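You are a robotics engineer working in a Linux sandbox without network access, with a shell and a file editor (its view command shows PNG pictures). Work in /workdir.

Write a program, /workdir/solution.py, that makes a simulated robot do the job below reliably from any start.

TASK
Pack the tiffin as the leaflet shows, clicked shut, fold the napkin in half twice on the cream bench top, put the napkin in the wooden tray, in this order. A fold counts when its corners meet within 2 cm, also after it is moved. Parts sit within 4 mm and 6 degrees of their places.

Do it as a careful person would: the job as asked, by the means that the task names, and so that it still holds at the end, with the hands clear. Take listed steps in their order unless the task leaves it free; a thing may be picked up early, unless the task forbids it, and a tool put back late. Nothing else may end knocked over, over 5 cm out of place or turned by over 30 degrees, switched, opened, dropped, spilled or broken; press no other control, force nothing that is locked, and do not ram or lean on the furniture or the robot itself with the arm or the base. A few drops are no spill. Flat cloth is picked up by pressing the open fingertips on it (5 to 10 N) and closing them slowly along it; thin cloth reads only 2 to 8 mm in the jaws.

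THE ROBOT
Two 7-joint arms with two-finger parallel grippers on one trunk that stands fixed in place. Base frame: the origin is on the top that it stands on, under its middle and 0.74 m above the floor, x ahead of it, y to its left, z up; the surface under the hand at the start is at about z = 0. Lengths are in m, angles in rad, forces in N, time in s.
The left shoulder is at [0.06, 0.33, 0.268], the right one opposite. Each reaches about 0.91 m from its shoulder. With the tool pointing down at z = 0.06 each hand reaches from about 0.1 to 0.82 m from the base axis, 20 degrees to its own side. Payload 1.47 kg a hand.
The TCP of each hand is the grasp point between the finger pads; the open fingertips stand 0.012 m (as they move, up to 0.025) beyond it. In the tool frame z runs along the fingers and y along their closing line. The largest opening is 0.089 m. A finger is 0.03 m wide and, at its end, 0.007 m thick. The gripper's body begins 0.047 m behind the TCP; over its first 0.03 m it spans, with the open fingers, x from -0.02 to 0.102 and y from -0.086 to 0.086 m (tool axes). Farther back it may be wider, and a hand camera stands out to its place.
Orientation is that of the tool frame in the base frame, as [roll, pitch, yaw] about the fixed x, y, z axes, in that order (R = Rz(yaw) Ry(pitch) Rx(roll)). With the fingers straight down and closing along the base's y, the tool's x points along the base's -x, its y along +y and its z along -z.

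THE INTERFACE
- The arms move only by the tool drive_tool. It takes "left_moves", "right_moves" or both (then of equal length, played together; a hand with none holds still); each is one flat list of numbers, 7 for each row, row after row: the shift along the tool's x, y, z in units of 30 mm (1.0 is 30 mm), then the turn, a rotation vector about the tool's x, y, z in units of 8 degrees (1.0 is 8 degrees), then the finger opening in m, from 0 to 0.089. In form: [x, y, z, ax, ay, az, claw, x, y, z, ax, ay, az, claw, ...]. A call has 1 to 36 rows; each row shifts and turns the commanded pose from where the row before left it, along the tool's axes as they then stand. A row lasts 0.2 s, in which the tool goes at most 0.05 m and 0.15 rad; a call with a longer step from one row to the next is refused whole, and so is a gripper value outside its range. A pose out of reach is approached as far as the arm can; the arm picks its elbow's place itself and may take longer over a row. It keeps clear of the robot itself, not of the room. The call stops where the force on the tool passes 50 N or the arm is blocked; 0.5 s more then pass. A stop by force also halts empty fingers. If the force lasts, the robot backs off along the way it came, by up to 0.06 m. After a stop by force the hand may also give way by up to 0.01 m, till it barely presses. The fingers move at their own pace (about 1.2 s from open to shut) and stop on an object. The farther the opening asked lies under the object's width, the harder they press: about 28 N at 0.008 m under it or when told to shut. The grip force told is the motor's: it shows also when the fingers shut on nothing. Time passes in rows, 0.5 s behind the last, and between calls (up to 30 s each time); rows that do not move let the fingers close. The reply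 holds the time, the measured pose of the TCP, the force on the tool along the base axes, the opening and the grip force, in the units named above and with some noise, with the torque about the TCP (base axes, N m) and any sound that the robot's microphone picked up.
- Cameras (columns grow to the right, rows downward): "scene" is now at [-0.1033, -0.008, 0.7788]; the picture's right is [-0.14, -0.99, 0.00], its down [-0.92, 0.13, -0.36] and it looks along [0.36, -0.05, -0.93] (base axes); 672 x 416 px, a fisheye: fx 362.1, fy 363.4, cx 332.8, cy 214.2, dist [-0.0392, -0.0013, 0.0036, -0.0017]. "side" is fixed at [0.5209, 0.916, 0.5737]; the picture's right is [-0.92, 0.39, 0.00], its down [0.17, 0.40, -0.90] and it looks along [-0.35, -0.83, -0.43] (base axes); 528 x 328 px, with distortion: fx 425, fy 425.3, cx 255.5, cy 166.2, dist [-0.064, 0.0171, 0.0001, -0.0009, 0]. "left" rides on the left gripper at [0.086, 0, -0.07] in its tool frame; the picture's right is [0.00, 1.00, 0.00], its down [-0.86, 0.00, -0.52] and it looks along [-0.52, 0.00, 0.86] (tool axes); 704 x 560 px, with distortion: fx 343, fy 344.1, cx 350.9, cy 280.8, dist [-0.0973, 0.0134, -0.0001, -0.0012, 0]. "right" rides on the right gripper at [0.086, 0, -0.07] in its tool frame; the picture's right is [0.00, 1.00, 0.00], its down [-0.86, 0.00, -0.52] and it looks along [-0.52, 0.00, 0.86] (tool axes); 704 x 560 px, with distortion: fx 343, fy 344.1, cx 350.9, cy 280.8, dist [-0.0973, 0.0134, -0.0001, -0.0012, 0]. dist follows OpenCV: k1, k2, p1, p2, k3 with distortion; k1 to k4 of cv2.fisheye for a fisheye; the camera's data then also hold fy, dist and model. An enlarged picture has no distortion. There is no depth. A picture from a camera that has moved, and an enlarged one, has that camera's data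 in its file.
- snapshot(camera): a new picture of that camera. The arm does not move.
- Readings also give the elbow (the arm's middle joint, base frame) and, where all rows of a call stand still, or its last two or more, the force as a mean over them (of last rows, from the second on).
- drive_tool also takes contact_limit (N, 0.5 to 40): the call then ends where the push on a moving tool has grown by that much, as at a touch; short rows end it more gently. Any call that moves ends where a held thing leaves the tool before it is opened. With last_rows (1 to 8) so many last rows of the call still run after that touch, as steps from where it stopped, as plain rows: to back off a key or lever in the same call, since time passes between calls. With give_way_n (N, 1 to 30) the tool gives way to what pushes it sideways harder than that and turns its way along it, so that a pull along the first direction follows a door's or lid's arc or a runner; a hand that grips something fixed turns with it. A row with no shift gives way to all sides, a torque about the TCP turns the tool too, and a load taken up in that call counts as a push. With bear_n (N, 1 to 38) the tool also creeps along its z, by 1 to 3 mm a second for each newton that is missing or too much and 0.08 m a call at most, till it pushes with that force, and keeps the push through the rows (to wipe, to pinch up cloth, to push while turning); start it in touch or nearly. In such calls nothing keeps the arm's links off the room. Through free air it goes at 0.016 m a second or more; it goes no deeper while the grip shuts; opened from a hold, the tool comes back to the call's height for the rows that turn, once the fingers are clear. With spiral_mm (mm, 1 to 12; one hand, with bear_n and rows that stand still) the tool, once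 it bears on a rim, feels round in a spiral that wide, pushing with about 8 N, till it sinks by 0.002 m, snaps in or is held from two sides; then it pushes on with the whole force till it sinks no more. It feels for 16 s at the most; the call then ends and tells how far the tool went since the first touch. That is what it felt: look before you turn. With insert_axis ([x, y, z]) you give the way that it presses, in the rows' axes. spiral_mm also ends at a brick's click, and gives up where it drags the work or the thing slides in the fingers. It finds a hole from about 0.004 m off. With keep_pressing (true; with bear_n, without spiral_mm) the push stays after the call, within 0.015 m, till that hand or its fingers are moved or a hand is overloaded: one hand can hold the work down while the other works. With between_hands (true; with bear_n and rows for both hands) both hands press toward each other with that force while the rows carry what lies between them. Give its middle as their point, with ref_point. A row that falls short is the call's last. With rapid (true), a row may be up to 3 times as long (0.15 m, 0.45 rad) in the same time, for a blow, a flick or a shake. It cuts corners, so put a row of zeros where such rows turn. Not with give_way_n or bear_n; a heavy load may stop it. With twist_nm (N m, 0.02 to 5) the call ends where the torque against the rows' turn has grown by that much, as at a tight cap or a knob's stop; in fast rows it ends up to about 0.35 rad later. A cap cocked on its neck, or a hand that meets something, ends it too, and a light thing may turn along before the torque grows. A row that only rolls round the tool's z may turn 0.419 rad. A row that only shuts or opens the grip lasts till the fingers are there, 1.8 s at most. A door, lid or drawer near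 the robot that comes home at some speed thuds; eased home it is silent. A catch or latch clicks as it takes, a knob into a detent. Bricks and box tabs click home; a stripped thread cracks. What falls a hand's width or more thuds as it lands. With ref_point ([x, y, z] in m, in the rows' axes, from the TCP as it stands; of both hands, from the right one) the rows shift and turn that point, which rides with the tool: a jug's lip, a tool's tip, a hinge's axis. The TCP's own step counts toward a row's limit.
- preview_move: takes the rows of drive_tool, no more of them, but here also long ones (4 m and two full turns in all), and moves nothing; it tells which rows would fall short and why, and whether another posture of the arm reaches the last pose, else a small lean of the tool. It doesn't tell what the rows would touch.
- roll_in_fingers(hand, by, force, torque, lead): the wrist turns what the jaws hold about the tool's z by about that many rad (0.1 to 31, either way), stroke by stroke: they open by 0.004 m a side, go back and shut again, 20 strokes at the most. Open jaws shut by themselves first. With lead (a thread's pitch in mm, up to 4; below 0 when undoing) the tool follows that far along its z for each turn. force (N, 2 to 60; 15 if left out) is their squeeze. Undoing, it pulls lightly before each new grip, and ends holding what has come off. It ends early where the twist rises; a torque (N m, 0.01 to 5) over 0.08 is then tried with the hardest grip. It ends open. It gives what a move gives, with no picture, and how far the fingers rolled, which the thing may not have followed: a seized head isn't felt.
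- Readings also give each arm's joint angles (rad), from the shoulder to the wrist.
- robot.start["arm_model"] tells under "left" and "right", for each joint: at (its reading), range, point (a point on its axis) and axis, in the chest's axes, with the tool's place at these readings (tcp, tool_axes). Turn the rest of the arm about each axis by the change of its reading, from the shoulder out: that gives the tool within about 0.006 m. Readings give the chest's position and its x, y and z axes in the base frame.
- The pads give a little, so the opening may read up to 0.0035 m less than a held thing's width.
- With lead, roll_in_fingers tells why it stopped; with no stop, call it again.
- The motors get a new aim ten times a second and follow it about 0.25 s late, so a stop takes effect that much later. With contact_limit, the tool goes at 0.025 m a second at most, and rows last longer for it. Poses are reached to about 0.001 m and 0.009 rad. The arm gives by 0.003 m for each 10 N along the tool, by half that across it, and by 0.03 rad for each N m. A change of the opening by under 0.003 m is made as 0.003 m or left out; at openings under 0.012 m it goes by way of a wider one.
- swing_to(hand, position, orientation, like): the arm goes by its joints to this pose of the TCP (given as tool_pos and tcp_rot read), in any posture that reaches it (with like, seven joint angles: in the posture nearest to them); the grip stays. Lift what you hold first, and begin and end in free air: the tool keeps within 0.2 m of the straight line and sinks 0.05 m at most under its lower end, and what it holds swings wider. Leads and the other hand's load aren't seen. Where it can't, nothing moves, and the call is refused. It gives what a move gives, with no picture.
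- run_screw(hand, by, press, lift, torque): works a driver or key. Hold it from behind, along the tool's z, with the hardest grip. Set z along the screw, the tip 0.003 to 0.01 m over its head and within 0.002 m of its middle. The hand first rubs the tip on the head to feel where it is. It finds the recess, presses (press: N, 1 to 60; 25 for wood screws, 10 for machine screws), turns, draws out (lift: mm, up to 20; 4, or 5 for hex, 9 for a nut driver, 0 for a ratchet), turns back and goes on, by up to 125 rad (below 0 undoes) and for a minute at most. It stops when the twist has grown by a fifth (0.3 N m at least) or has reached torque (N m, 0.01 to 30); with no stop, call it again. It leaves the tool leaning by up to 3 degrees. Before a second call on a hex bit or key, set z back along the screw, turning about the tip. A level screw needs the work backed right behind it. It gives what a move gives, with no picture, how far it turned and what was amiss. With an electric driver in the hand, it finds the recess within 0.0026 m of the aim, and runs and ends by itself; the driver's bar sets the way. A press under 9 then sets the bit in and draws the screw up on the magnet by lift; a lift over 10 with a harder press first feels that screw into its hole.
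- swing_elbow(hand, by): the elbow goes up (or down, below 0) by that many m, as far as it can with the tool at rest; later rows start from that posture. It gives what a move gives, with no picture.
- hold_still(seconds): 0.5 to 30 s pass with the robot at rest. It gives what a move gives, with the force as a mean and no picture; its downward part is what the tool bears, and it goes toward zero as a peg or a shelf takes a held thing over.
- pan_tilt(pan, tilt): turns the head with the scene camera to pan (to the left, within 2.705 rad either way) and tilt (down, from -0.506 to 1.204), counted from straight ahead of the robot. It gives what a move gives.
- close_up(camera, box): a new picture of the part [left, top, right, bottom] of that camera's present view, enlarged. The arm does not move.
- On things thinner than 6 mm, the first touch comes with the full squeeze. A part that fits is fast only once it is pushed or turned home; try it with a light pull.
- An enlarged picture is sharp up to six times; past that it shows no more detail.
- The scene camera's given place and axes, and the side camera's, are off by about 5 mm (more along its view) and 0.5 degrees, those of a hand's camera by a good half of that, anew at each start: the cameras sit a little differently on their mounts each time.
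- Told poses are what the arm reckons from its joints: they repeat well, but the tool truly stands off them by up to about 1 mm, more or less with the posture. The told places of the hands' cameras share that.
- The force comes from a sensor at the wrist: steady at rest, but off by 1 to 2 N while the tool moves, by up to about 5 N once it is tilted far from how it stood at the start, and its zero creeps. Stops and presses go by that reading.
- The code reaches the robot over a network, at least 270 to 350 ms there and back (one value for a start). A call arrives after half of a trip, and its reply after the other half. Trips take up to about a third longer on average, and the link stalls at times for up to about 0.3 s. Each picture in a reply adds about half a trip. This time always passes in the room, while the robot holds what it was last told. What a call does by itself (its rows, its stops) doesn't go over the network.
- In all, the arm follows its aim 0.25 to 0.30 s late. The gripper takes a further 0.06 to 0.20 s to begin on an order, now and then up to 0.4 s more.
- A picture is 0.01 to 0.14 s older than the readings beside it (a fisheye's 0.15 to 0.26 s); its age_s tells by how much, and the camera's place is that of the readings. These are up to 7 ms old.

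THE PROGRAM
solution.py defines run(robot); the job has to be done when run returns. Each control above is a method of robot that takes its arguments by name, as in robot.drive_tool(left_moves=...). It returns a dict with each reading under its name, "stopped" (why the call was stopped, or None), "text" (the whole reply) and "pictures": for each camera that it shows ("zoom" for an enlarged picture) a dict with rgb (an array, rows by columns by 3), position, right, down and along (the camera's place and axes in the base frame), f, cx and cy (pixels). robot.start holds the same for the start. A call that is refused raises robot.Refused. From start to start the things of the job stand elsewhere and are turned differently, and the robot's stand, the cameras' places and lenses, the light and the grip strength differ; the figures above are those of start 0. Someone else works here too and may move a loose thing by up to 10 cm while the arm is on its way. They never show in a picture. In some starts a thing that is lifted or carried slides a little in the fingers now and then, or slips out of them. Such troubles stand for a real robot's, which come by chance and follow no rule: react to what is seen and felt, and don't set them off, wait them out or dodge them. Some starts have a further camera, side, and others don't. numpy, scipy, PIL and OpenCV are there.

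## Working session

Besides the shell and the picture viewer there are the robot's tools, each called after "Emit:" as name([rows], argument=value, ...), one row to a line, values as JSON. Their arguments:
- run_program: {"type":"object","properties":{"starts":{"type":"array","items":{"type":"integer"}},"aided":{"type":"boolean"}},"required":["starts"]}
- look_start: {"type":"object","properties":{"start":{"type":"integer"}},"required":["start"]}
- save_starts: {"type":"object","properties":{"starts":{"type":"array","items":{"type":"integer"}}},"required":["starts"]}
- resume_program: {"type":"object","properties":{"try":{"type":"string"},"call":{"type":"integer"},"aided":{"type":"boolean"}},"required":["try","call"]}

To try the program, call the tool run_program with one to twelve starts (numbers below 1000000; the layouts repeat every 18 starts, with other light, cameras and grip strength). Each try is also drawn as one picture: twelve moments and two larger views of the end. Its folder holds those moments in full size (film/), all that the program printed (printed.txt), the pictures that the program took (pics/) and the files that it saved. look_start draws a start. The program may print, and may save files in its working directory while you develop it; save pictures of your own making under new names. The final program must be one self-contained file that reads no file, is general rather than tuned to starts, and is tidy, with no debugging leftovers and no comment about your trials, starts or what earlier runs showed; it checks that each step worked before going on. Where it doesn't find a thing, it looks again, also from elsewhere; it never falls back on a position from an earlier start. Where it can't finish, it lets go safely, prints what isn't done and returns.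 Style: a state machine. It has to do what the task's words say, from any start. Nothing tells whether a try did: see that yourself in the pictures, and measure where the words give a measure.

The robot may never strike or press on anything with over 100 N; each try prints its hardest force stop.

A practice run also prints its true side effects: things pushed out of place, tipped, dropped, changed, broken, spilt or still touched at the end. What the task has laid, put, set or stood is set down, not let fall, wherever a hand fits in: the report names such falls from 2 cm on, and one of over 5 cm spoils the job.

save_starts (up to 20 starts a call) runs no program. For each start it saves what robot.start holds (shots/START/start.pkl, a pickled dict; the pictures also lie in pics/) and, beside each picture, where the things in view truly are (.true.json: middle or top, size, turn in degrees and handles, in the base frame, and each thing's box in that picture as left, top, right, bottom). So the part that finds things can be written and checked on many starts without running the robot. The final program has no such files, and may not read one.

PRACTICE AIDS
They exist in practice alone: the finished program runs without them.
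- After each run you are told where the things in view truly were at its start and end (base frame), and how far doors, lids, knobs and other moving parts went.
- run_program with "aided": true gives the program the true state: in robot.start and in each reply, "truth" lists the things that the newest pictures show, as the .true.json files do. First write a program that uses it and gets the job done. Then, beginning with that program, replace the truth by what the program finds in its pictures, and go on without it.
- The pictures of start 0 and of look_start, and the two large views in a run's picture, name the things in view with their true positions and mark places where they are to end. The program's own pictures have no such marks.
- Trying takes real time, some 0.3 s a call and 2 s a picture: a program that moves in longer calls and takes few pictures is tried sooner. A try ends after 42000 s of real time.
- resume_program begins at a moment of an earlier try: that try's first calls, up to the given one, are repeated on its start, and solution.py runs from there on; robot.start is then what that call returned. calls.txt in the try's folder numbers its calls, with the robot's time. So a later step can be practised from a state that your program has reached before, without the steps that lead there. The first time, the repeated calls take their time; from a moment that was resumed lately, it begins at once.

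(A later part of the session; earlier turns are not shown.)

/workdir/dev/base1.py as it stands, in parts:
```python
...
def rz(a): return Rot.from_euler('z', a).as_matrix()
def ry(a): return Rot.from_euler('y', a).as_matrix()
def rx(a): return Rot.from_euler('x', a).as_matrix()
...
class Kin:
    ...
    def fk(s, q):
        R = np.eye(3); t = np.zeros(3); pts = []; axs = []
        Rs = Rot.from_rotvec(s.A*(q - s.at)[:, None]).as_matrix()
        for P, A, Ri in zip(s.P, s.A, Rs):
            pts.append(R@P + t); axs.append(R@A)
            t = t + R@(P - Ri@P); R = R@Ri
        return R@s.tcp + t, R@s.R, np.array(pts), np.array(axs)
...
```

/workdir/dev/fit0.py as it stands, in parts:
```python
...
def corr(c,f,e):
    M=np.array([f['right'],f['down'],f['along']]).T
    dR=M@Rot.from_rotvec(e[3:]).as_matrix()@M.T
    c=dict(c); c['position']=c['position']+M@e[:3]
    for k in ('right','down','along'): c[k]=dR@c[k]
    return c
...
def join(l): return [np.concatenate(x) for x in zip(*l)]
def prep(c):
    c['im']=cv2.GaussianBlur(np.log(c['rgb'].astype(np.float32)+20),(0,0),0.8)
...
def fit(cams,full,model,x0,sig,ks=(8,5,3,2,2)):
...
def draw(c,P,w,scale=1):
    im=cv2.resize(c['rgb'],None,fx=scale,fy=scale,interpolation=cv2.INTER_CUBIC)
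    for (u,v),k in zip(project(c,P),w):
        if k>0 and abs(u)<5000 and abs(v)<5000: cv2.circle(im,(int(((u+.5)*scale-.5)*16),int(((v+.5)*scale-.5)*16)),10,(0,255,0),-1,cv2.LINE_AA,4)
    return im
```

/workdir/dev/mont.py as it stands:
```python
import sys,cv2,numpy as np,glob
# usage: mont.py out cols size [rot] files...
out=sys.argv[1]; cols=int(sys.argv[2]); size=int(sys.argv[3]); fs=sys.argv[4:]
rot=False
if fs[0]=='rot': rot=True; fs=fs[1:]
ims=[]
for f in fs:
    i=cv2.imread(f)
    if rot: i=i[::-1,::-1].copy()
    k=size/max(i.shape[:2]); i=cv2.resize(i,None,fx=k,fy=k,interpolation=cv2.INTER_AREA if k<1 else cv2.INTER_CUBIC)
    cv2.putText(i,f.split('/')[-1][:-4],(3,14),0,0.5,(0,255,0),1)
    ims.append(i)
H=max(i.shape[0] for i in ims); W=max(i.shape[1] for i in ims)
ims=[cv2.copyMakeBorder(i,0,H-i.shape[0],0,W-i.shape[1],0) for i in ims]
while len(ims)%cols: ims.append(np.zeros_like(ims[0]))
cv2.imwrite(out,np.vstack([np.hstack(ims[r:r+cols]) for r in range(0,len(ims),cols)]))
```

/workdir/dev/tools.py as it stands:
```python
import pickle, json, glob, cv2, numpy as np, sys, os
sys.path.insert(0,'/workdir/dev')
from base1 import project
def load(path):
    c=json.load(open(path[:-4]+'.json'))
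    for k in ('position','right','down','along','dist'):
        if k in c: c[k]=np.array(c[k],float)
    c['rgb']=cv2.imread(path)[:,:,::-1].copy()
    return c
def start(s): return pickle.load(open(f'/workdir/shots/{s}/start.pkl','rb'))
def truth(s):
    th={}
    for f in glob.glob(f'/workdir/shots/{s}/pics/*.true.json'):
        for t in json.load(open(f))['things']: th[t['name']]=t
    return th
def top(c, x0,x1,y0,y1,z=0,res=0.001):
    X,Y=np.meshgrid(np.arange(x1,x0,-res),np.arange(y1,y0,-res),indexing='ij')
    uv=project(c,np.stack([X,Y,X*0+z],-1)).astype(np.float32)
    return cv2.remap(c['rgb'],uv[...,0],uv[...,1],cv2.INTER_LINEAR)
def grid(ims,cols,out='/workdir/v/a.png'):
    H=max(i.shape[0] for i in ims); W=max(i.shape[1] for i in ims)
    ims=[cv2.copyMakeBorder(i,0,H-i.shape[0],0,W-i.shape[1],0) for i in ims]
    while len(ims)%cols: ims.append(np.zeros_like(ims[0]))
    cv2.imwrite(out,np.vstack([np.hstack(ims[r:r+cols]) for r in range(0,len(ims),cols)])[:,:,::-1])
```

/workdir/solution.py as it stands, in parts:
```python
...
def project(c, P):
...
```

View /workdir/v/a.png

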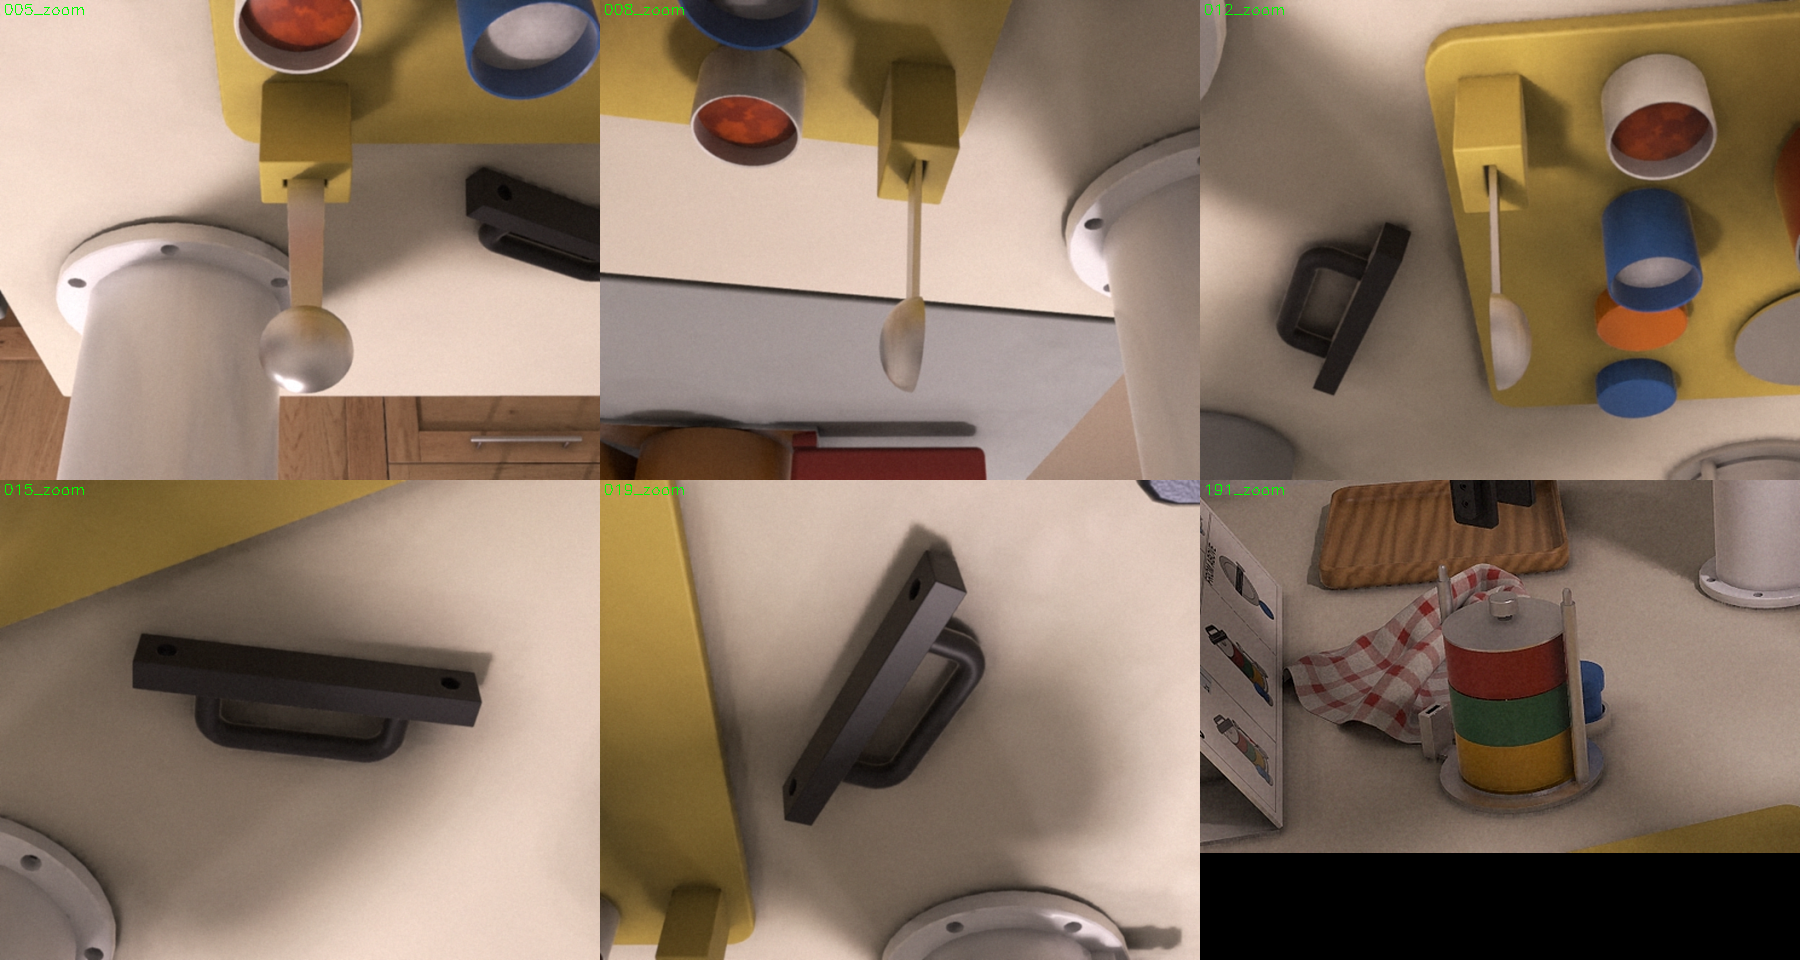

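```bash
cd /workdir
cat > dev/m4.py <<'EOF'
from fit0 import *
np.set_printoptions(precision=4,suppress=True)
s=start(0); k=Kin(s,'left'); print(k.at, k.P, k.A, k.tcp)
p,R,pts,axs=k.fk(np.zeros(7)); print(p,R,pts-k.base,axs)
E=np.array([-0.5,0.4,0.5,-0.3,0,3.2])/1000
def rod(path,r,eye):
    path=np.array(path); T=np.gradient(path,axis=0); T/=np.linalg.norm(T,axis=1)[:,None]
    n=np.cross(T,eye-path); n/=np.linalg.norm(n,axis=1)[:,None]
    return np.r_[path+r*n,path-r*n],np.r_[T,T],np.ones(2*len(path))
def box(c,h,eye,n=6):
    P=[];T=[];w=[]; c=np.array(c); h=np.array(h)
    for a in range(3):
        b,d=(a+1)%3,(a+2)%3
        for sb in (1,-1):
            for sd in (1,-1):
                vb=sb*(eye[b]-c[b])>h[b]; vd=sd*(eye[d]-c[d])>h[d]
                m=max(2,int(h[a]/0.004))
                for t in (np.arange(m)+.5)/m*2-1:
                    p=c.copy(); p[a]+=t*h[a]; p[b]+=sb*h[b]; p[d]+=sd*h[d]; P.append(p); T.append(np.eye(3)[a]); w.append(1.0*(vb!=vd))
    return np.array(P),np.array(T),np.array(w)
cams={k:load(f'runs/015_start0/pics/{k}_zoom.png') for k in ('015','019','012')}
cams['a']=load('runs/003_start0/pics/021_zoom.png')
full={k:load(f'runs/015_start0/pics/{int(k)-1:03d}_left.png') for k in ('015','019','012')}; full['a']=load('runs/003_start0/pics/020_left.png')
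for c in cams.values(): prep(c)
par=dict(x=0.113+0.0215*0.883,y=0.155-0.0215*0.47,z=0.0105,yaw=-118*D,tilt=99*D,L=.061,W=.009,H=.011,a=.033,t=.038,r=.005,rc=.01)
def model(v,eye,i):
    x,y,z,yaw,tilt,L,W,H,a,t,r,rc=v; R=rz(yaw)@rx(tilt); o=np.array([x,y,z]); e=(eye-o)@R
    half=[[a,0,zz] for zz in np.linspace(H+0.006,t-rc-0.002,4)]+[[a-rc+rc*np.cos(u),0,t-rc+rc*np.sin(u)] for u in np.linspace(0,np.pi/2,5)]+[[xx,0,t] for xx in np.linspace(a-rc-0.003,0.002,5)]
    path=half+[[-p[0],0,p[2]] for p in half[::-1]]
    P,T,w=join([box([0,0,H/2],[0.061,0.009,0.0055],(e-[0,0,H/2])*[1,1,1]+[0,0,H/2]),rod(path,r,e)])
    nb=len(P)-2*len(path); P[:nb]=(P[:nb]-[0,0,H/2])*[L/.061,W/.009,H/.011]+[0,0,H/2]
    return P@R.T+o,T@R.T,w
sig=[.003]*len(par); sig[3]=sig[4]=0.03
x=fit(cams,full,model,np.r_[E,list(par.values())],[.0003]*3+[.001]*3+sig,ks=(10,6,4,3,3,2))
print({k:round(float(v)*1000,1) for k,v in zip(par,x[6:])})
ims=[]
for i,c in cams.items():
    c=corr(c,full[i],x[:6]); P,T,w=model(x[6:],c['position'],i); ims.append(draw(c,P,w,1)[20:480,60:600])
cams={k:load(f'runs/015_start0/pics/{k}_zoom.png') for k in ('005','008','012')}
full={k:load(f'runs/015_start0/pics/{int(k)-1:03d}_left.png') for k in cams}
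for c in cams.values(): prep(c)
par=dict(x=0.207,y=0.2697,z=0.013,ax=0,ay=0,yaw=0,sw=.0055,st=.0013,bz=.091,bl=.016,bw=.0135,bd=.01,b0=-.0013)
def model2(v,eye,i):
    x,y,z,ax,ay,yaw,sw,st,bz,bl,bw,bd,b0=v; R=rz(yaw)@ry(ay)@rx(ax); o=np.array([x,y,z]); e=(eye-o)@R
    P,T,w=box([0,0,0.054],[0.0013,0.0055,0.019*2],e); P=(P-[0,0,0.054])*[st/.0013,sw/.0055,0.5]+[0,0,0.054]; w=w*(T[:,2]==1)
    S=np.array([bd,bw,bl]); c=np.array([b0,0,bz]); u=(e-c)/S; u/=np.linalg.norm(u); a=np.cross(u,[0,0,1]); a/=np.linalg.norm(a); b=np.cross(u,a)
    t=np.arange(32)[:,None]*np.pi/16; Q=np.cos(t)*a+np.sin(t)*b; TQ=(-np.sin(t)*a+np.cos(t)*b)*S
    rim=np.cos(t)*[0,1,0]+np.sin(t)*[0,0,1]; TR=(-np.sin(t)*[0,1,0]+np.cos(t)*[0,0,1])*S
    P,T,w=join([(P,T,w),(c+Q*S,TQ/0.01,1.0*(Q[:,0]>0)),(c+rim*S,TR/0.01,1.0*((u[0]<0)|(rim@u>0)))])
    return P@R.T+o,T@R.T,w
sig=[.002]*len(par); sig[2]=0.0001; sig[3]=sig[4]=sig[5]=0.03
x=fit(cams,full,model2,np.r_[E,list(par.values())],[.0003]*3+[.001]*3+sig,ks=(10,6,4,3,3,2))
print({k:round(float(v)*1000,1) for k,v in zip(par,x[6:])})
for i,c in cams.items():
    c=corr(c,full[i],x[:6]); P,T,w=model2(x[6:],c['position'],i); ims.append(draw(c,P,w,1)[40:500,220:480])
grid([np.hstack(ims[:2]),np.hstack([ims[3]]+ims[4:])],1)
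EOF
python3 dev/m4.py
```

```text
[ 0.4744 -0.1182  0.0278  2.0148  0.0033  1.2441 -2.6396] [[0.0598 0.3297 0.2681]
 [0.0598 0.3297 0.2681]
 [0.0291 0.3455 0.5591]
 [0.0748 0.3204 0.5653]
 [0.381  0.1524 0.529 ]
 [0.381  0.1524 0.529 ]
 [0.4478 0.1159 0.4321]] [[ 0.      0.     -1.    ]
 [ 0.4568  0.8896  0.    ]
 [ 0.1048 -0.0538 -0.993 ]
 [ 0.4812  0.8766  0.0033]
 [-0.831   0.4549  0.3203]
 [ 0.4802  0.8771  0.0002]
 [-0.0007  0.0002  1.    ]] [0.4479 0.1159 0.2823]
[-0.0411  0.3297  1.1504] [[-1.     -0.      0.0001]
 [ 0.     -1.      0.    ]
 [ 0.0001  0.      1.    ]] [[ 0.      0.      0.    ]
 [-0.      0.      0.    ]
 [ 0.      0.      0.293 ]
 [ 0.0525  0.      0.2931]
 [-0.0249 -0.      0.6356]
 [-0.0249 -0.      0.6356]
 [-0.1009  0.      0.7325]] [[ 0.      0.     -1.    ]
 [ 0.      1.      0.    ]
 [-0.0001  0.     -1.    ]
 [ 0.0001  1.      0.    ]
 [-0.0001 -0.     -1.    ]
 [ 0.0001  1.     -0.    ]
 [-0.0001 -0.     -1.    ]]
rms 0.35721035711007754
{'x': 133.0, 'y': 144.8, 'z': 10.1, 'yaw': -2052.4, 'tilt': 1727.8, 'L': 61.0, 'W': 8.7, 'H': 11.7, 'a': 35.2, 't': 35.9, 'r': 4.4, 'rc': 10.1}
rms 0.4672445411994064
{'x': 204.6, 'y': 269.4, 'z': 13.0, 'ax': -2.0, 'ay': 27.2, 'yaw': -8.5, 'sw': 5.9, 'st': 0.9, 'bz': 92.9, 'bl': 13.4, 'bw': 13.5, 'bd': 10.4, 'b0': -0.9}
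```

View /workdir/v/a.png

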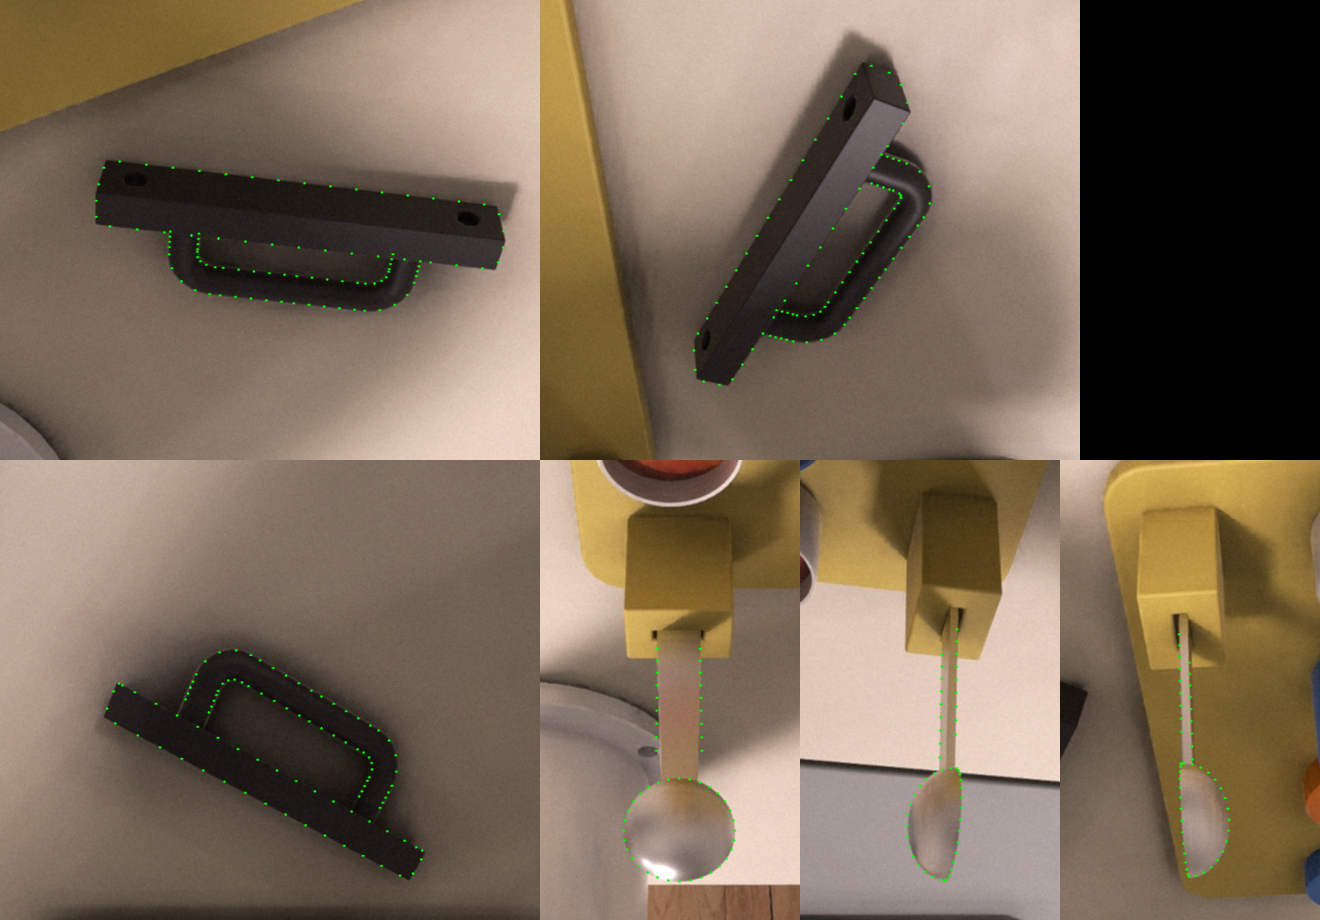

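```bash
cd /workdir
python3 - <<'EOF'
import sys; sys.path.insert(0,'dev')
from tools import *
for s in range(18):
    st=start(s); t=truth(s)
    print(s, t['cream bench top']['top'][:2], 'L',st['left_tool_pos'],np.round(st['left_joint angles'],1),'R',st['right_tool_pos'],st['right_elbow'], st['head pan, tilt'], list(st['pictures']), [k for k in t if k not in truth(0)])
EOF
python3 dev/mont.py v/a.png 2 670 shots/3/pics/*scene.png shots/17/pics/*scene.png shots/1/pics/*scene.png $(ls shots/{3,5,7,8}/pics/*side.png 2>/dev/null| head -1)
```

```text
0 [0.332, -0.175] L [0.4481, 0.1164, 0.282] [ 0.5 -0.1  0.   2.   0.   1.2 -2.6] R [0.3897, -0.2499, 0.277] [0.0479, -0.5049, 0.5089] [-0.14, 1.201] ['scene', 'right', 'left', 'side'] []
1 [0.332, -0.075] L [0.4549, 0.248, 0.2878] [ 1.3 -0.5 -0.9  2.1 -0.4  1.3 -2.6] R [0.4466, -0.1215, 0.2813] [0.0768, -0.3311, 0.5651] [0.084, 1.201] ['scene', 'right', 'left', 'side'] []
2 [0.332, 0.125] L [0.0689, 0.7305, 0.3349] [-1.5 -0.3 -0.   2.  -0.   1.4  1.6] R [0.3859, 0.063, 0.3603] [0.1189, -0.265, 0.5521] [0.356, 1.086] ['scene', 'right', 'left', 'side'] ['red tape gun']
3 [0.332, 0.125] L [0.068, 0.7307, 0.2658] [-1.5 -0.3 -0.   2.2 -0.   1.2  1.6] R [0.3903, 0.0356, 0.2987] [0.105, -0.282, 0.5579] [0.185, 0.937] ['scene', 'right', 'left', 'side'] ['red tape gun']
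4 [0.332, -0.075] L [0.3817, 0.2617, 0.3502] [ 1.4 -0.9 -0.8  2.1 -0.6  1.7 -2.3] R [0.384, -0.0774, 0.306] [0.0511, -0.3448, 0.5649] [-0.323, 1.086] ['scene', 'right', 'left', 'side'] []
5 [0.332, 0.125] L [0.0681, 0.7305, 0.2979] [-1.5 -0.3 -0.   2.1 -0.   1.3  1.6] R [0.454, 0.0912, 0.2556] [0.1671, -0.224, 0.5247] [0.384, 1.124] ['scene', 'right', 'left', 'side'] ['red tape gun']
6 [0.332, -0.175] L [0.381, 0.0932, 0.2905] [ 0.8 -0.3 -0.2  2.1 -0.1  1.3 -2.5] R [0.3683, -0.2802, 0.3583] [0.036, -0.521, 0.4951] [-0.206, 1.185] ['scene', 'right', 'left', 'side'] []
7 [0.332, 0.125] L [0.0682, 0.7303, 0.3625] [-1.5 -0.3 -0.   1.9 -0.   1.5  1.6] R [0.3861, 0.0652, 0.362] [0.1189, -0.262, 0.552] [0.023, 1.096] ['scene', 'right', 'left', 'side'] ['red tape gun']
8 [0.332, 0.125] L [0.0682, 0.7308, 0.3063] [-1.5 -0.3 -0.   2.1 -0.   1.3  1.6] R [0.3893, 0.0405, 0.3207] [0.1071, -0.2789, 0.5579] [0.068, 1.049] ['scene', 'right', 'left', 'side'] ['red tape gun']
9 [0.332, 0.125] L [0.068, 0.7306, 0.2538] [-1.5 -0.2 -0.   2.2 -0.   1.2  1.6] R [0.3874, 0.0566, 0.3311] [0.1131, -0.2702, 0.555] [0.421, 1.201] ['scene', 'right', 'left', 'side'] ['red tape gun']
10 [0.332, -0.075] L [0.3747, 0.2707, 0.3316] [ 1.4 -0.9 -0.8  2.2 -0.6  1.7 -2.3] R [0.3858, -0.0648, 0.2952] [0.054, -0.333, 0.5657] [-0.291, 1.009] ['scene', 'right', 'left', 'side'] []
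11 [0.332, -0.075] L [0.4085, 0.218, 0.2735] [ 1.4 -0.7 -0.9  2.3 -0.5  1.4 -2.4] R [0.4502, -0.1081, 0.2612] [0.083, -0.317, 0.565] [-0.424, 1.11] ['scene', 'right', 'left', 'side'] []
12 [0.332, -0.075] L [0.3394, 0.1956, 0.3628] [ 1.  -0.6 -0.4  2.2 -0.2  1.6 -2.4] R [0.374, -0.1156, 0.3122] [0.043, -0.3849, 0.56] [-0.435, 1.201] ['scene', 'right', 'left', 'side'] []
13 [0.332, 0.125] L [0.0685, 0.7308, 0.3431] [-1.5 -0.3 -0.   2.  -0.   1.4  1.6] R [0.3892, 0.0432, 0.362] [0.1098, -0.2752, 0.5562] [0.045, 0.806] ['scene', 'right', 'left', 'side'] ['red tape gun']
14 [0.332, 0.125] L [0.069, 0.7303, 0.3429] [-1.5 -0.3 -0.   2.  -0.   1.4  1.6] R [0.3889, 0.0449, 0.3418] [0.109, -0.2761, 0.5571] [0.44, 1.025] ['scene', 'right', 'left', 'side'] ['red tape gun']
15 [0.332, 0.125] L [0.0686, 0.7306, 0.2598] [-1.5 -0.2 -0.   2.2 -0.   1.2  1.6] R [0.4574, 0.0696, 0.2537] [0.1611, -0.2359, 0.5321] [0.216, 1.044] ['scene', 'right', 'left', 'side'] ['red tape gun']
16 [0.332, 0.125] L [0.0677, 0.73, 0.3024] [-1.5 -0.3 -0.   2.1 -0.   1.3  1.6] R [0.3867, 0.0622, 0.2937] [0.1148, -0.2671, 0.554] [0.164, 0.963] ['scene', 'right', 'left', 'side'] ['red tape gun']
17 [0.282, 0.175] L [0.0679, 0.7305, 0.363] [-1.5 -0.3 -0.   1.9 -0.   1.5  1.6] R [0.3899, 0.0322, 0.2939] [0.1041, -0.2839, 0.559] [0.632, 1.199] ['scene', 'right', 'left', 'side'] ['wooden tray']
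```

View /workdir/v/a.png

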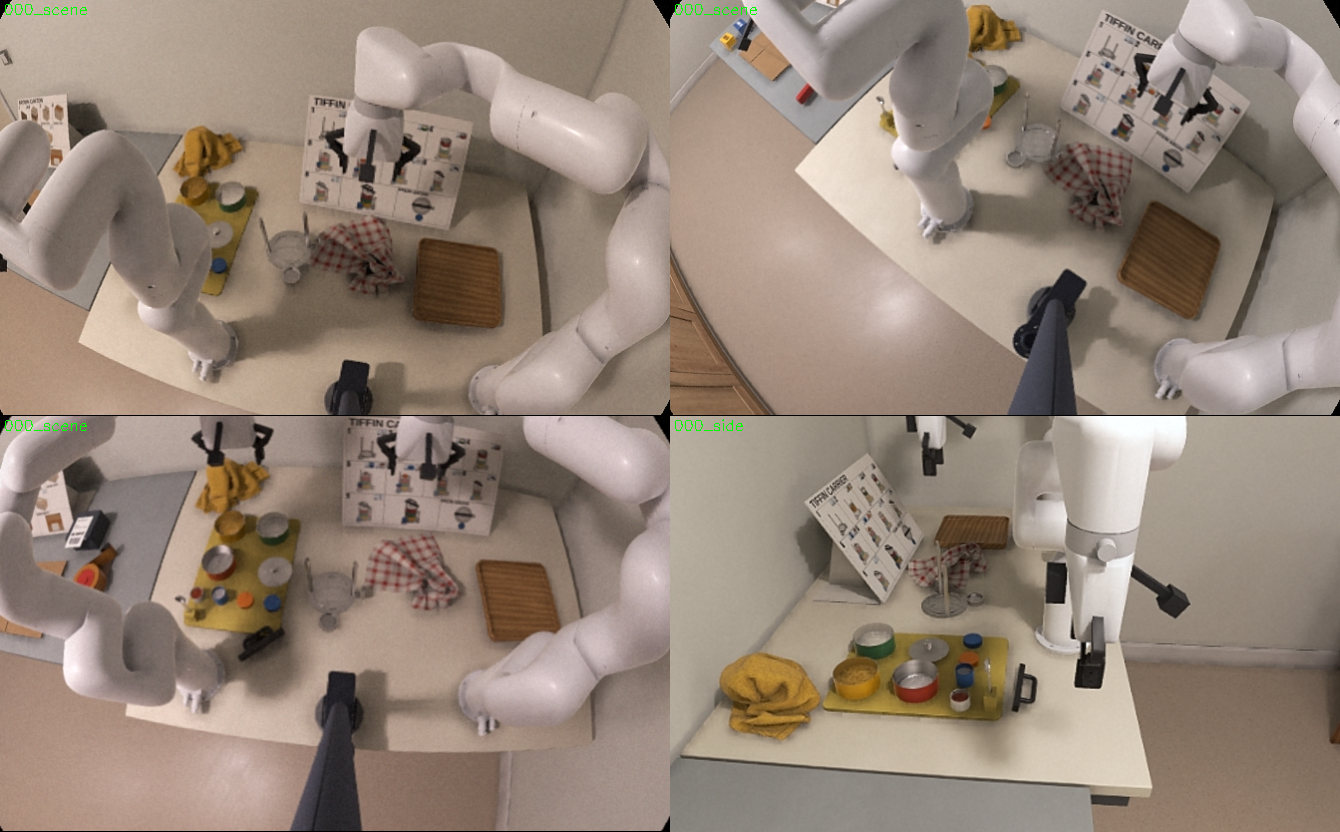

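```bash
cd /workdir
cat > src/10_base.py <<'EOF'
"""Packs the tiffin, folds the napkin twice and puts it in the tray.

Every thing is found in the robot's own pictures by fitting a model of its
outline. Arm moves are planned against a model of the robot and of what was
seen. The job is a state machine; each state checks its result before the
next one starts. Lengths are in m, angles in rad, poses are 4 x 4 matrices.
"""
from dataclasses import dataclass
from itertools import product

import cv2
import numpy as np
from scipy.spatial.transform import Rotation

DEG = np.pi / 180
X, Y, Z = np.eye(3)


class Setback(Exception):
    """A step did not work out and may be tried again."""


class Slipped(Setback):
    """The held thing is no longer in the fingers."""


# ---------------------------------------------------------------- geometry

def turn(vector):
    """The rotation matrix of a rotation vector."""
    return cv2.Rodrigues(np.asarray(vector, float))[0]


def turn_vector(matrix):
    return Rotation.from_matrix(matrix[:3, :3]).as_rotvec()


def pose(position=(0, 0, 0), rotation=None):
    result = np.eye(4)
    result[:len(position), 3] = position
    if rotation is not None:
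        result[:3, :3] = rotation[:3, :3]
    return result


def upright(position, yaw=0.0):
    return pose(position, turn(yaw * Z))


def inverse(frame):
    return pose(-frame[:3, :3].T @ frame[:3, 3], frame[:3, :3].T)


def apply(frame, points):
    return np.asarray(points, float) @ frame[:3, :3].T + frame[:3, 3]


def shifted(frame, shift):
    return pose(shift) @ frame


def place_of(frame):
    return frame[:3, 3].copy()


def yaw_of(frame):
    return np.arctan2(frame[1, 0], frame[0, 0])


def tilt_of(frame):
    return np.arccos(np.clip(frame[2, 2], -1, 1))


def heading(vector):
    return np.arctan2(vector[1], vector[0])


def towards(yaw):
    return np.stack([np.cos(yaw), np.sin(yaw), np.zeros_like(yaw)], -1)


def wrap(angle):
    return (angle + np.pi) % (2 * np.pi) - np.pi


def norm(vectors):
    return np.linalg.norm(vectors, axis=-1)


def unit(vectors):
    return vectors / (norm(vectors)[..., None] + 1e-12)


def blend(first, last, share):
    spin = turn_vector(first[:3, :3].T @ last[:3, :3])
    return pose(first[:3, 3] + share * (last[:3, 3] - first[:3, 3]), first[:3, :3] @ turn(share * spin))


def pointing(yaw, pitch=0.0):
    """Tool axes: fingers down, camera on the yaw side; with pitch the fingers lean to that side."""
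    return turn(yaw * Z) @ np.diag([1.0, -1.0, -1.0]) @ turn(pitch * Y)


def finger_length(width):
    """How far the fingertips stand beyond the TCP at this opening."""
    return 0.0255 - 2.6 * (width - 0.018) ** 2


def tips_at(point, axes, width):
    """The tool pose that has the middle of its fingertips at this point."""
    return pose(np.asarray(point, float) - finger_length(width) * axes[:, 2], axes)

EOF
cat > src/30_move.py <<'EOF'

# ------------------------------------------------------------------ moving

OPEN = 0.089
CAMERA = np.array([0.086, 0.0, -0.07])
CAMERA_PITCH = 31 * DEG
MAST = np.array([[0, 0, 0.03, 0.055], [0, 0, 0.08, 0.04], [0.055, 0, 0.085, 0.03]]
                + [[-0.14 * (z - 0.08), 0, z, 0.022] for z in np.arange(0.12, 0.8, 0.035)])
PALM = np.array([[0, y, -0.071, 0.024] for y in (-0.03, 0, 0.03)]
                + [[0, y, -0.1, 0.03] for y in (-0.023, 0.023)]
                + [[0, y, -0.132, 0.036] for y in (-0.015, 0.015)]
                + [[0.088, 0, -0.073, 0.021], [0.058, 0, -0.1, 0.013], [-0.045, 0, -0.1, 0.018],
                   [-0.045, 0, -0.125, 0.018], [0, 0, -0.17, 0.043], [0, 0, -0.21, 0.046], [0, 0, -0.255, 0.05]])


def hand_balls(width):
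    """Balls (x, y, z, radius) that fill the hand, in the tool frame."""
    tip, half = finger_length(width), width / 2
    finger = [[x, half + 0.0035, tip - 0.0035, 0.0035] for x in (-0.006, 0.006)]
    finger += [[x, half + 0.005, tip - back, 0.005] for x in (-0.01, 0, 0.01) for back in (0.014, 0.024)]
    finger += [[x, half + 0.007, tip - 0.038, 0.008] for x in (-0.008, 0.008)]
    finger += [[0, half + 0.012, tip - 0.058, 0.015], [0, 0.8 * half + 0.03, tip - 0.07, 0.014],
               [0, 0.6 * half + 0.046, tip - 0.082, 0.014]]
    return np.vstack([finger, np.array(finger) * [1, -1, 1, 1], PALM])


def moved_balls(frame, balls):
    return np.c_[apply(frame, balls[:, :3]), balls[:, 3]]


def ball_gap(first, second):
    return (norm(first[:, None, :3] - second[:, :3]) - first[:, 3:] - second[:, 3]).min()


class Room:
    """What the arms must keep clear of: the bench, upright tubes, the leaflet and the walls."""

    def __init__(self):
        self.tubes = {}
        self.leaflet = None
        self.front, self.right = 0.64, -0.43

    def gap(self, balls, ignore=()):
        points, radii = balls[:, :3], balls[:, 3]
        gaps = [self.front - points[:, 0], points[:, 1] - self.right,
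                np.where(radii < 0.012, 1.0, points[:, 2] - 0.009)]
        tubes = [tube for name, some in self.tubes.items() if name not in ignore for tube in some]
        if tubes:
            x, y, inner, outer, top = np.array(tubes).T[:, :, None]
            away = np.hypot(points[:, 0] - x, points[:, 1] - y)
            aside, above = np.maximum(away - outer, inner - away), points[:, 2] - top
            outside = np.hypot(np.maximum(aside, 0), np.maximum(above, 0))
            gaps.append((outside + np.minimum(np.maximum(aside, above), 0)).min(0))
        if self.leaflet is not None:
            x, y, z = apply(inverse(self.leaflet), points).T
            before = z * np.sin(LEAFLET_LEAN) - x * np.cos(LEAFLET_LEAN)
            gaps.append(np.max([before, abs(y) - LEAFLET_HALF, z - LEAFLET_TOP], axis=0))
        return (np.min(gaps, axis=0) - radii).min()


class Arm:
    """One arm: its kinematics, its newest readings and the pose that it was last told."""

    def __init__(self, name, start):
        model, chest = start['arm_model'][name], np.array(start['chest position'])
        self.name = name
        self.at, self.limits = np.array(model['at']), np.array(model['range'])
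        self.pivots, self.axes = np.array(model['point']) + chest, unit(np.array(model['axis']))
        self.tool = pose(model['tcp'] + chest, Rotation.from_matrix(np.array(model['tool_axes']).T).as_matrix())
        self.shoulder, self.sense = self.pivots[0], np.sign(self.axes[0, 2])
        self.read(start)
        self.aim, self.opening = self.pose, min(self.width, OPEN)
        self.load = np.zeros((0, 4))

    def read(self, reply):
        value = {key[len(self.name) + 1:]: reply[key] for key in reply if key.startswith(self.name + '_')}
        self.pose = pose(value['tool_pos'], Rotation.from_euler('xyz', value['tcp_rot']).as_matrix())
        self.joints, self.force = np.array(value['joint angles']), np.array(value['force'])
        self.width, self.squeeze = value['grip_width'], value['grasp_force']

    def chain(self, joints):
        """The tool pose, and a point and the direction of each joint's axis."""
        rotation, shift, pivots, axes = np.eye(3), np.zeros(3), [], []
        for pivot, axis, angle in zip(self.pivots, self.axes, joints - self.at):
            pivots.append(rotation @ pivot + shift)
            axes.append(rotation @ axis)
            rotation = rotation @ turn(axis * angle)
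            shift = pivots[-1] - rotation @ pivot
        return pose(shift, rotation) @ self.tool, np.array(pivots), np.array(axes)

    def solve(self, goal, seed):
        """Joint angles near the seed that reach the goal, or None."""
        joints = np.array(seed, float)
        for count in range(40):
            tool, pivots, axes = self.chain(joints)
            spin = cv2.Rodrigues(goal[:3, :3] @ tool[:3, :3].T)[0].ravel()
            error = np.r_[goal[:3, 3] - tool[:3, 3], 0.3 * spin]
            jacobian = np.vstack([np.cross(axes, tool[:3, 3] - pivots).T, 0.3 * axes.T])
            pull = np.zeros(7)
            pull[2] = 0.5 * (seed[2] - joints[2]) * (count < 12)
            step = pull + jacobian.T @ np.linalg.solve(jacobian @ jacobian.T + 1e-4 * np.eye(6),
                                                       error - jacobian @ pull)
            size = abs(step).max()
            if size < 0.004:
                break
            joints = np.clip(joints + step * min(1, 0.5 / size), *(self.limits + [0.1, -0.1]).T)
        return joints if norm(error) < 0.002 else None

    def postures(self, goal):
        """Yields joint angles that reach the goal, the plainest postures first."""
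        wrist = apply(goal, -0.2 * Z) - self.shoulder
        near = norm(wrist[:2]) < 0.27
        for swing in (0.0, 0.9, -0.9) if near else (0.0, 0.6, -0.6):
            seed = np.array([self.sense * heading(wrist) - swing, -0.5 * near, swing, 2.0 + 0.6 * near, 0, 1.1, 0])
            side = self.chain(seed)[0][:3, :3].T @ goal[:3, 0]
            seed[6] = np.clip(self.sense * heading(side), -2.8, 2.8)
            joints = self.solve(goal, seed)
            if joints is not None:
                yield joints

    def balls(self, joints, width):
        """Balls for the column, the upper arm, the forearm and the hand with its load."""
        tool, pivots, axes = self.chain(joints)
        shoulder, bend, elbow, wrist = pivots[1:5]
        forward = axes[4] * np.sign(axes[4] @ (wrist - elbow))
        column = [[*shoulder[:2], z, 0.05] for z in (0.03, 0.08, 0.13, 0.18, 0.23)]
        column += [[*(shoulder + side * axes[1]), 0.055] for side in (-0.04, 0.04)]
        upper = [[*(shoulder + share * (bend - shoulder)), 0.055] for share in (0.3, 0.5, 0.7, 0.9)]
        upper += [[*(elbow + side * axes[3]), 0.06] for side in (-0.035, 0.035)]
        fore = [[*(wrist - back * forward), 0.05] for back in (0.14, 0.2, 0.26)]
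        fore += [[*(wrist - back * forward + side * axes[5]), 0.05] for back in (0, 0.07) for side in (-0.035, 0.035)]
        hand = moved_balls(tool, np.vstack([hand_balls(width), self.load]))
        return np.array(column), np.array(upper), np.array(fore), hand

    def body(self):
        return np.vstack(self.balls(self.joints, self.width))


class Mover:
    """Plans and makes the moves of both arms."""

    def __init__(self, robot):
        self.robot = robot
        self.left, self.right = Arm('left', robot.start), Arm('right', robot.start)
        self.room = Room()
        self.heard = ''

    def call(self, control, **arguments):
        try:
            reply = getattr(self.robot, control)(**arguments)
        except self.robot.Refused as refusal:
            raise Setback(f'{control} was refused: {refusal}') from None
        for arm in (self.left, self.right):
            if arm.name + '_tool_pos' in reply:
                arm.read(reply)
        self.heard += ' '.join(line for line in reply['text'].splitlines() if line.startswith('heard'))
        return reply

    def other(self, arm):
        return self.right if arm is self.left else self.left

    def gap(self, arm, joints, width, ignore=(), partner=None):
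        """The least clearance of the arm in this posture; its hand may come closer than its links."""
        column, upper, fore, hand = arm.balls(joints, width)
        links = np.vstack([upper, fore])
        partner = self.other(arm).body() if partner is None else partner
        return min(self.room.gap(hand, ignore), self.room.gap(links) - 0.01,
                   ball_gap(hand, np.vstack([column, upper, MAST])) - 0.012, ball_gap(links, MAST) - 0.015,
                   ball_gap(fore, column) + 0.01, ball_gap(np.vstack([links, hand]), partner) - 0.03)

    def posture(self, arm, goals, width, ignore=(), margin=0.002):
        """Joint angles for the first goal from which all the goals can be reached in turn, or None."""
        for first in arm.postures(goals[0]):
            joints = first
            for goal in goals:
                joints = arm.solve(goal, joints)
                if joints is None or self.gap(arm, joints, width, ignore) < margin:
                    break
            else:
                return first
        return None

    def rows(self, rows, **options):
        """Plays rows of (pose, opening) for one arm or both. Tells whether a touch ended them."""
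        moves = {}
        for arm, some in rows.items():
            steps = [inverse(a) @ b for a, (b, _) in zip([arm.aim] + [goal for goal, _ in some], some)]
            moves[arm.name + '_moves'] = [[*(step[:3, 3] / 0.03), *(turn_vector(step) / (8 * DEG)), opening]
                                          for step, (_, opening) in zip(steps, some)]
        stopped = None
        for first in range(0, len(next(iter(moves.values()))), 36):
            part = {key: np.ravel(some[first:first + 36]).tolist() for key, some in moves.items()}
            stopped = self.call('drive_tool', **part, **options)['stopped']
            for arm, some in rows.items():
                arm.aim, arm.opening = some[:first + 36][-1]
            if stopped:
                break
        missed = any(norm(arm.pose[:3, 3] - arm.aim[:3, 3]) > 0.01 for arm in rows)
        if stopped or missed or 'bear_n' in options:
            for arm in rows:
                arm.aim = shifted(arm.pose, -0.0003 * arm.force)
        return self.judge(stopped, missed and 'bear_n' not in options, touch='contact_limit' in options)

    @staticmethod
    def judge(stopped, missed, touch=False):
        if stopped and 'left the tool' in stopped:
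            raise Slipped('it slipped out of the fingers')
        if stopped and touch and 'force on the tool changed' in stopped:
            return True
        if stopped or missed:
            raise Setback(f'a move fell short ({stopped or "out of reach"})')
        return False

    def drive(self, ways, step=0.035, **options):
        """Moves one arm or both in straight lines through their goals, side by side."""
        rows = {arm: [(arm.aim, arm.opening)] for arm in ways}
        for goals in zip(*ways.values()):
            starts = [rows[arm][-1][0] for arm in ways]
            count = max(max(norm(b[:3, 3] - a[:3, 3]) / step, norm(turn_vector(inverse(a) @ b)) / 0.12)
                        for a, b in zip(starts, goals))
            shares = np.linspace(0, 1, int(count) + 2)[1:]
            for arm, start, goal in zip(ways, starts, goals):
                rows[arm] += [(blend(start, goal, share), arm.opening) for share in shares]
        return self.rows({arm: some[1:] for arm, some in rows.items()}, **options)

    def go(self, arm, *goals, **options):
        return self.drive({arm: goals}, **options)

    def lift(self, arm, height, **options):
        return self.go(arm, shifted(arm.aim, height * Z), **options)

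    def feel(self, arm, goal, force=4, step=0.002):
        """Creeps to the goal. Tells whether the hand touched something on the way."""
        return self.go(arm, goal, step=step, contact_limit=force)

    def grip(self, arm, opening):
        self.rows({arm: [(arm.aim, opening)] * 2})

    def swing(self, arm, goal, joints):
        angles = Rotation.from_matrix(goal[:3, :3]).as_euler('xyz')
        reply = self.call('swing_to', hand=arm.name, position=goal[:3, 3].tolist(),
                          orientation=angles.tolist(), like=joints.tolist())
        missed = norm(arm.pose[:3, 3] - goal[:3, 3]) > 0.01
        arm.aim = arm.pose if missed or reply['stopped'] else goal
        self.judge(reply['stopped'], missed)

    def swing_gap(self, arm, first, last, ignore):
        """The least clearance between two postures, and the middle postures at which to split the swing."""
        count = int(abs(last - first).max() / 0.07) + 3
        way = np.linspace(first, last, count)
        partner = self.other(arm).body()
        ends = np.minimum(np.arange(count), np.arange(count)[::-1])
        gap = min(self.gap(arm, joints, arm.opening, ignore, partner) - min(0.003 * end, 0.015)
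                  for joints, end in zip(way[1:-1], ends[1:-1]))
        tools = np.array([arm.chain(joints)[0][:3, 3] for joints in way])
        bulge = norm(np.cross(tools - tools[0], unit(tools[-1] - tools[0]))).max()
        sag = min(tools[0, 2], tools[-1, 2]) - tools[:, 2].min()
        pieces = int(max(bulge / 0.12, sag / 0.03)) + 1
        return gap, list(np.linspace(first, last, pieces + 1)[1:-1])

    def travel(self, arm, goal, joints=None, ignore=()):
        """Swings to the goal through free air, over a higher way where the direct one isn't clear."""
        if joints is None:
            joints = self.posture(arm, [goal], arm.opening, ignore)
        if joints is None:
            raise Setback('a pose is out of reach')
        for rise, drop in sorted(product((0, 0.05, 0.1, 0.16, 0.24), repeat=2), key=sum):
            first = arm.solve(shifted(arm.pose, rise * Z), arm.joints) if rise else arm.joints
            last = arm.solve(shifted(goal, drop * Z), joints) if drop else joints
            if first is None or last is None:
                continue
            gap, between = self.swing_gap(arm, first, last, ignore)
            if gap > 0:
                if rise:
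                    self.lift(arm, rise)
                for middle in between:
                    self.swing(arm, arm.chain(middle)[0], middle)
                self.swing(arm, shifted(goal, drop * Z), last)
                if drop:
                    self.go(arm, goal)
                return
        raise Setback('there is no clear way for the arm')


def viewing(point, yaw, distance, lean):
    """The tool pose whose camera stands on the yaw side of the point and looks at it, leaning so far."""
    axes = pointing(yaw, CAMERA_PITCH - lean - 8 * DEG)
    eye = point + distance * (np.sin(lean) * towards(yaw) + np.cos(lean) * Z)
    return pose(eye - axes @ CAMERA, axes)

EOF
cat > src/20_see.py <<'EOF'
LEAFLET_HALF, LEAFLET_TOP, LEAFLET_LEAN = 0.21, 0.266, 36 * DEG
EOF
cat > dev/build.sh <<'EOF'
#!/bin/bash
cd /workdir; cat src/*.py > dev/lib.py; cat dev/lib.py "$@" > solution.py; python3 -m py_compile solution.py
EOF
chmod +x dev/build.sh; dev/build.sh; cat > dev/t1.py <<'EOF'
import sys,time; sys.path.insert(0,'/workdir/dev')
from tools import *
from lib import *
class R: pass
r=R(); r.start=start(0); m=Mover(r)
ims=[]
for f,p,yaw,w in (('031',[0.3497,0.2499,0.1999],-20,0.089),('042',[0.3504,0.2502,0.2006],70,0.089),('038',[0.3504,0.2502,0.2006],70,0.01)):
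    c=load(f'runs/013_start0/pics/{f}_zoom.png'); im=c['rgb'].copy()
    for b in np.vstack([moved_balls(pose(p,pointing(yaw*DEG)),hand_balls(w)),MAST]):
        u,v=project(c,b[:3]); cv2.circle(im,(int(u),int(v)),int(b[3]*c['f']/((b[:3]-c['position'])@c['along'])),(0,255,0),1)
    ims.append(im)
for s,cam in ((0,'side'),(0,'scene'),(3,'scene')):
    r.start=start(s); m=Mover(r); c=load(f'shots/{s}/pics/000_{cam}.png'); im=c['rgb'].copy()
    for b in np.vstack([m.left.body(),m.right.body(),MAST]):
        u,v=project(c,b[:3]); d=np.linalg.norm(b[:3]-c['position']); cv2.circle(im,(int(u),int(v)),int(b[3]*c['f']/d),(0,255,0),1)
    ims.append(im)
grid(ims,3)
t=time.time(); print(list(m.left.postures(pose([0.2,0.4,0.05],pointing(0.3))))); print(time.time()-t)
t=time.time(); print(m.gap(m.left,m.left.joints,0.05),m.gap(m.right,m.right.joints,0.05)); print(time.time()-t)
EOF
python3 dev/t1.py
```

```text
[]
0.016987323760986328
0.1968640214715407 0.03769952670175514
0.0011639595031738281
```

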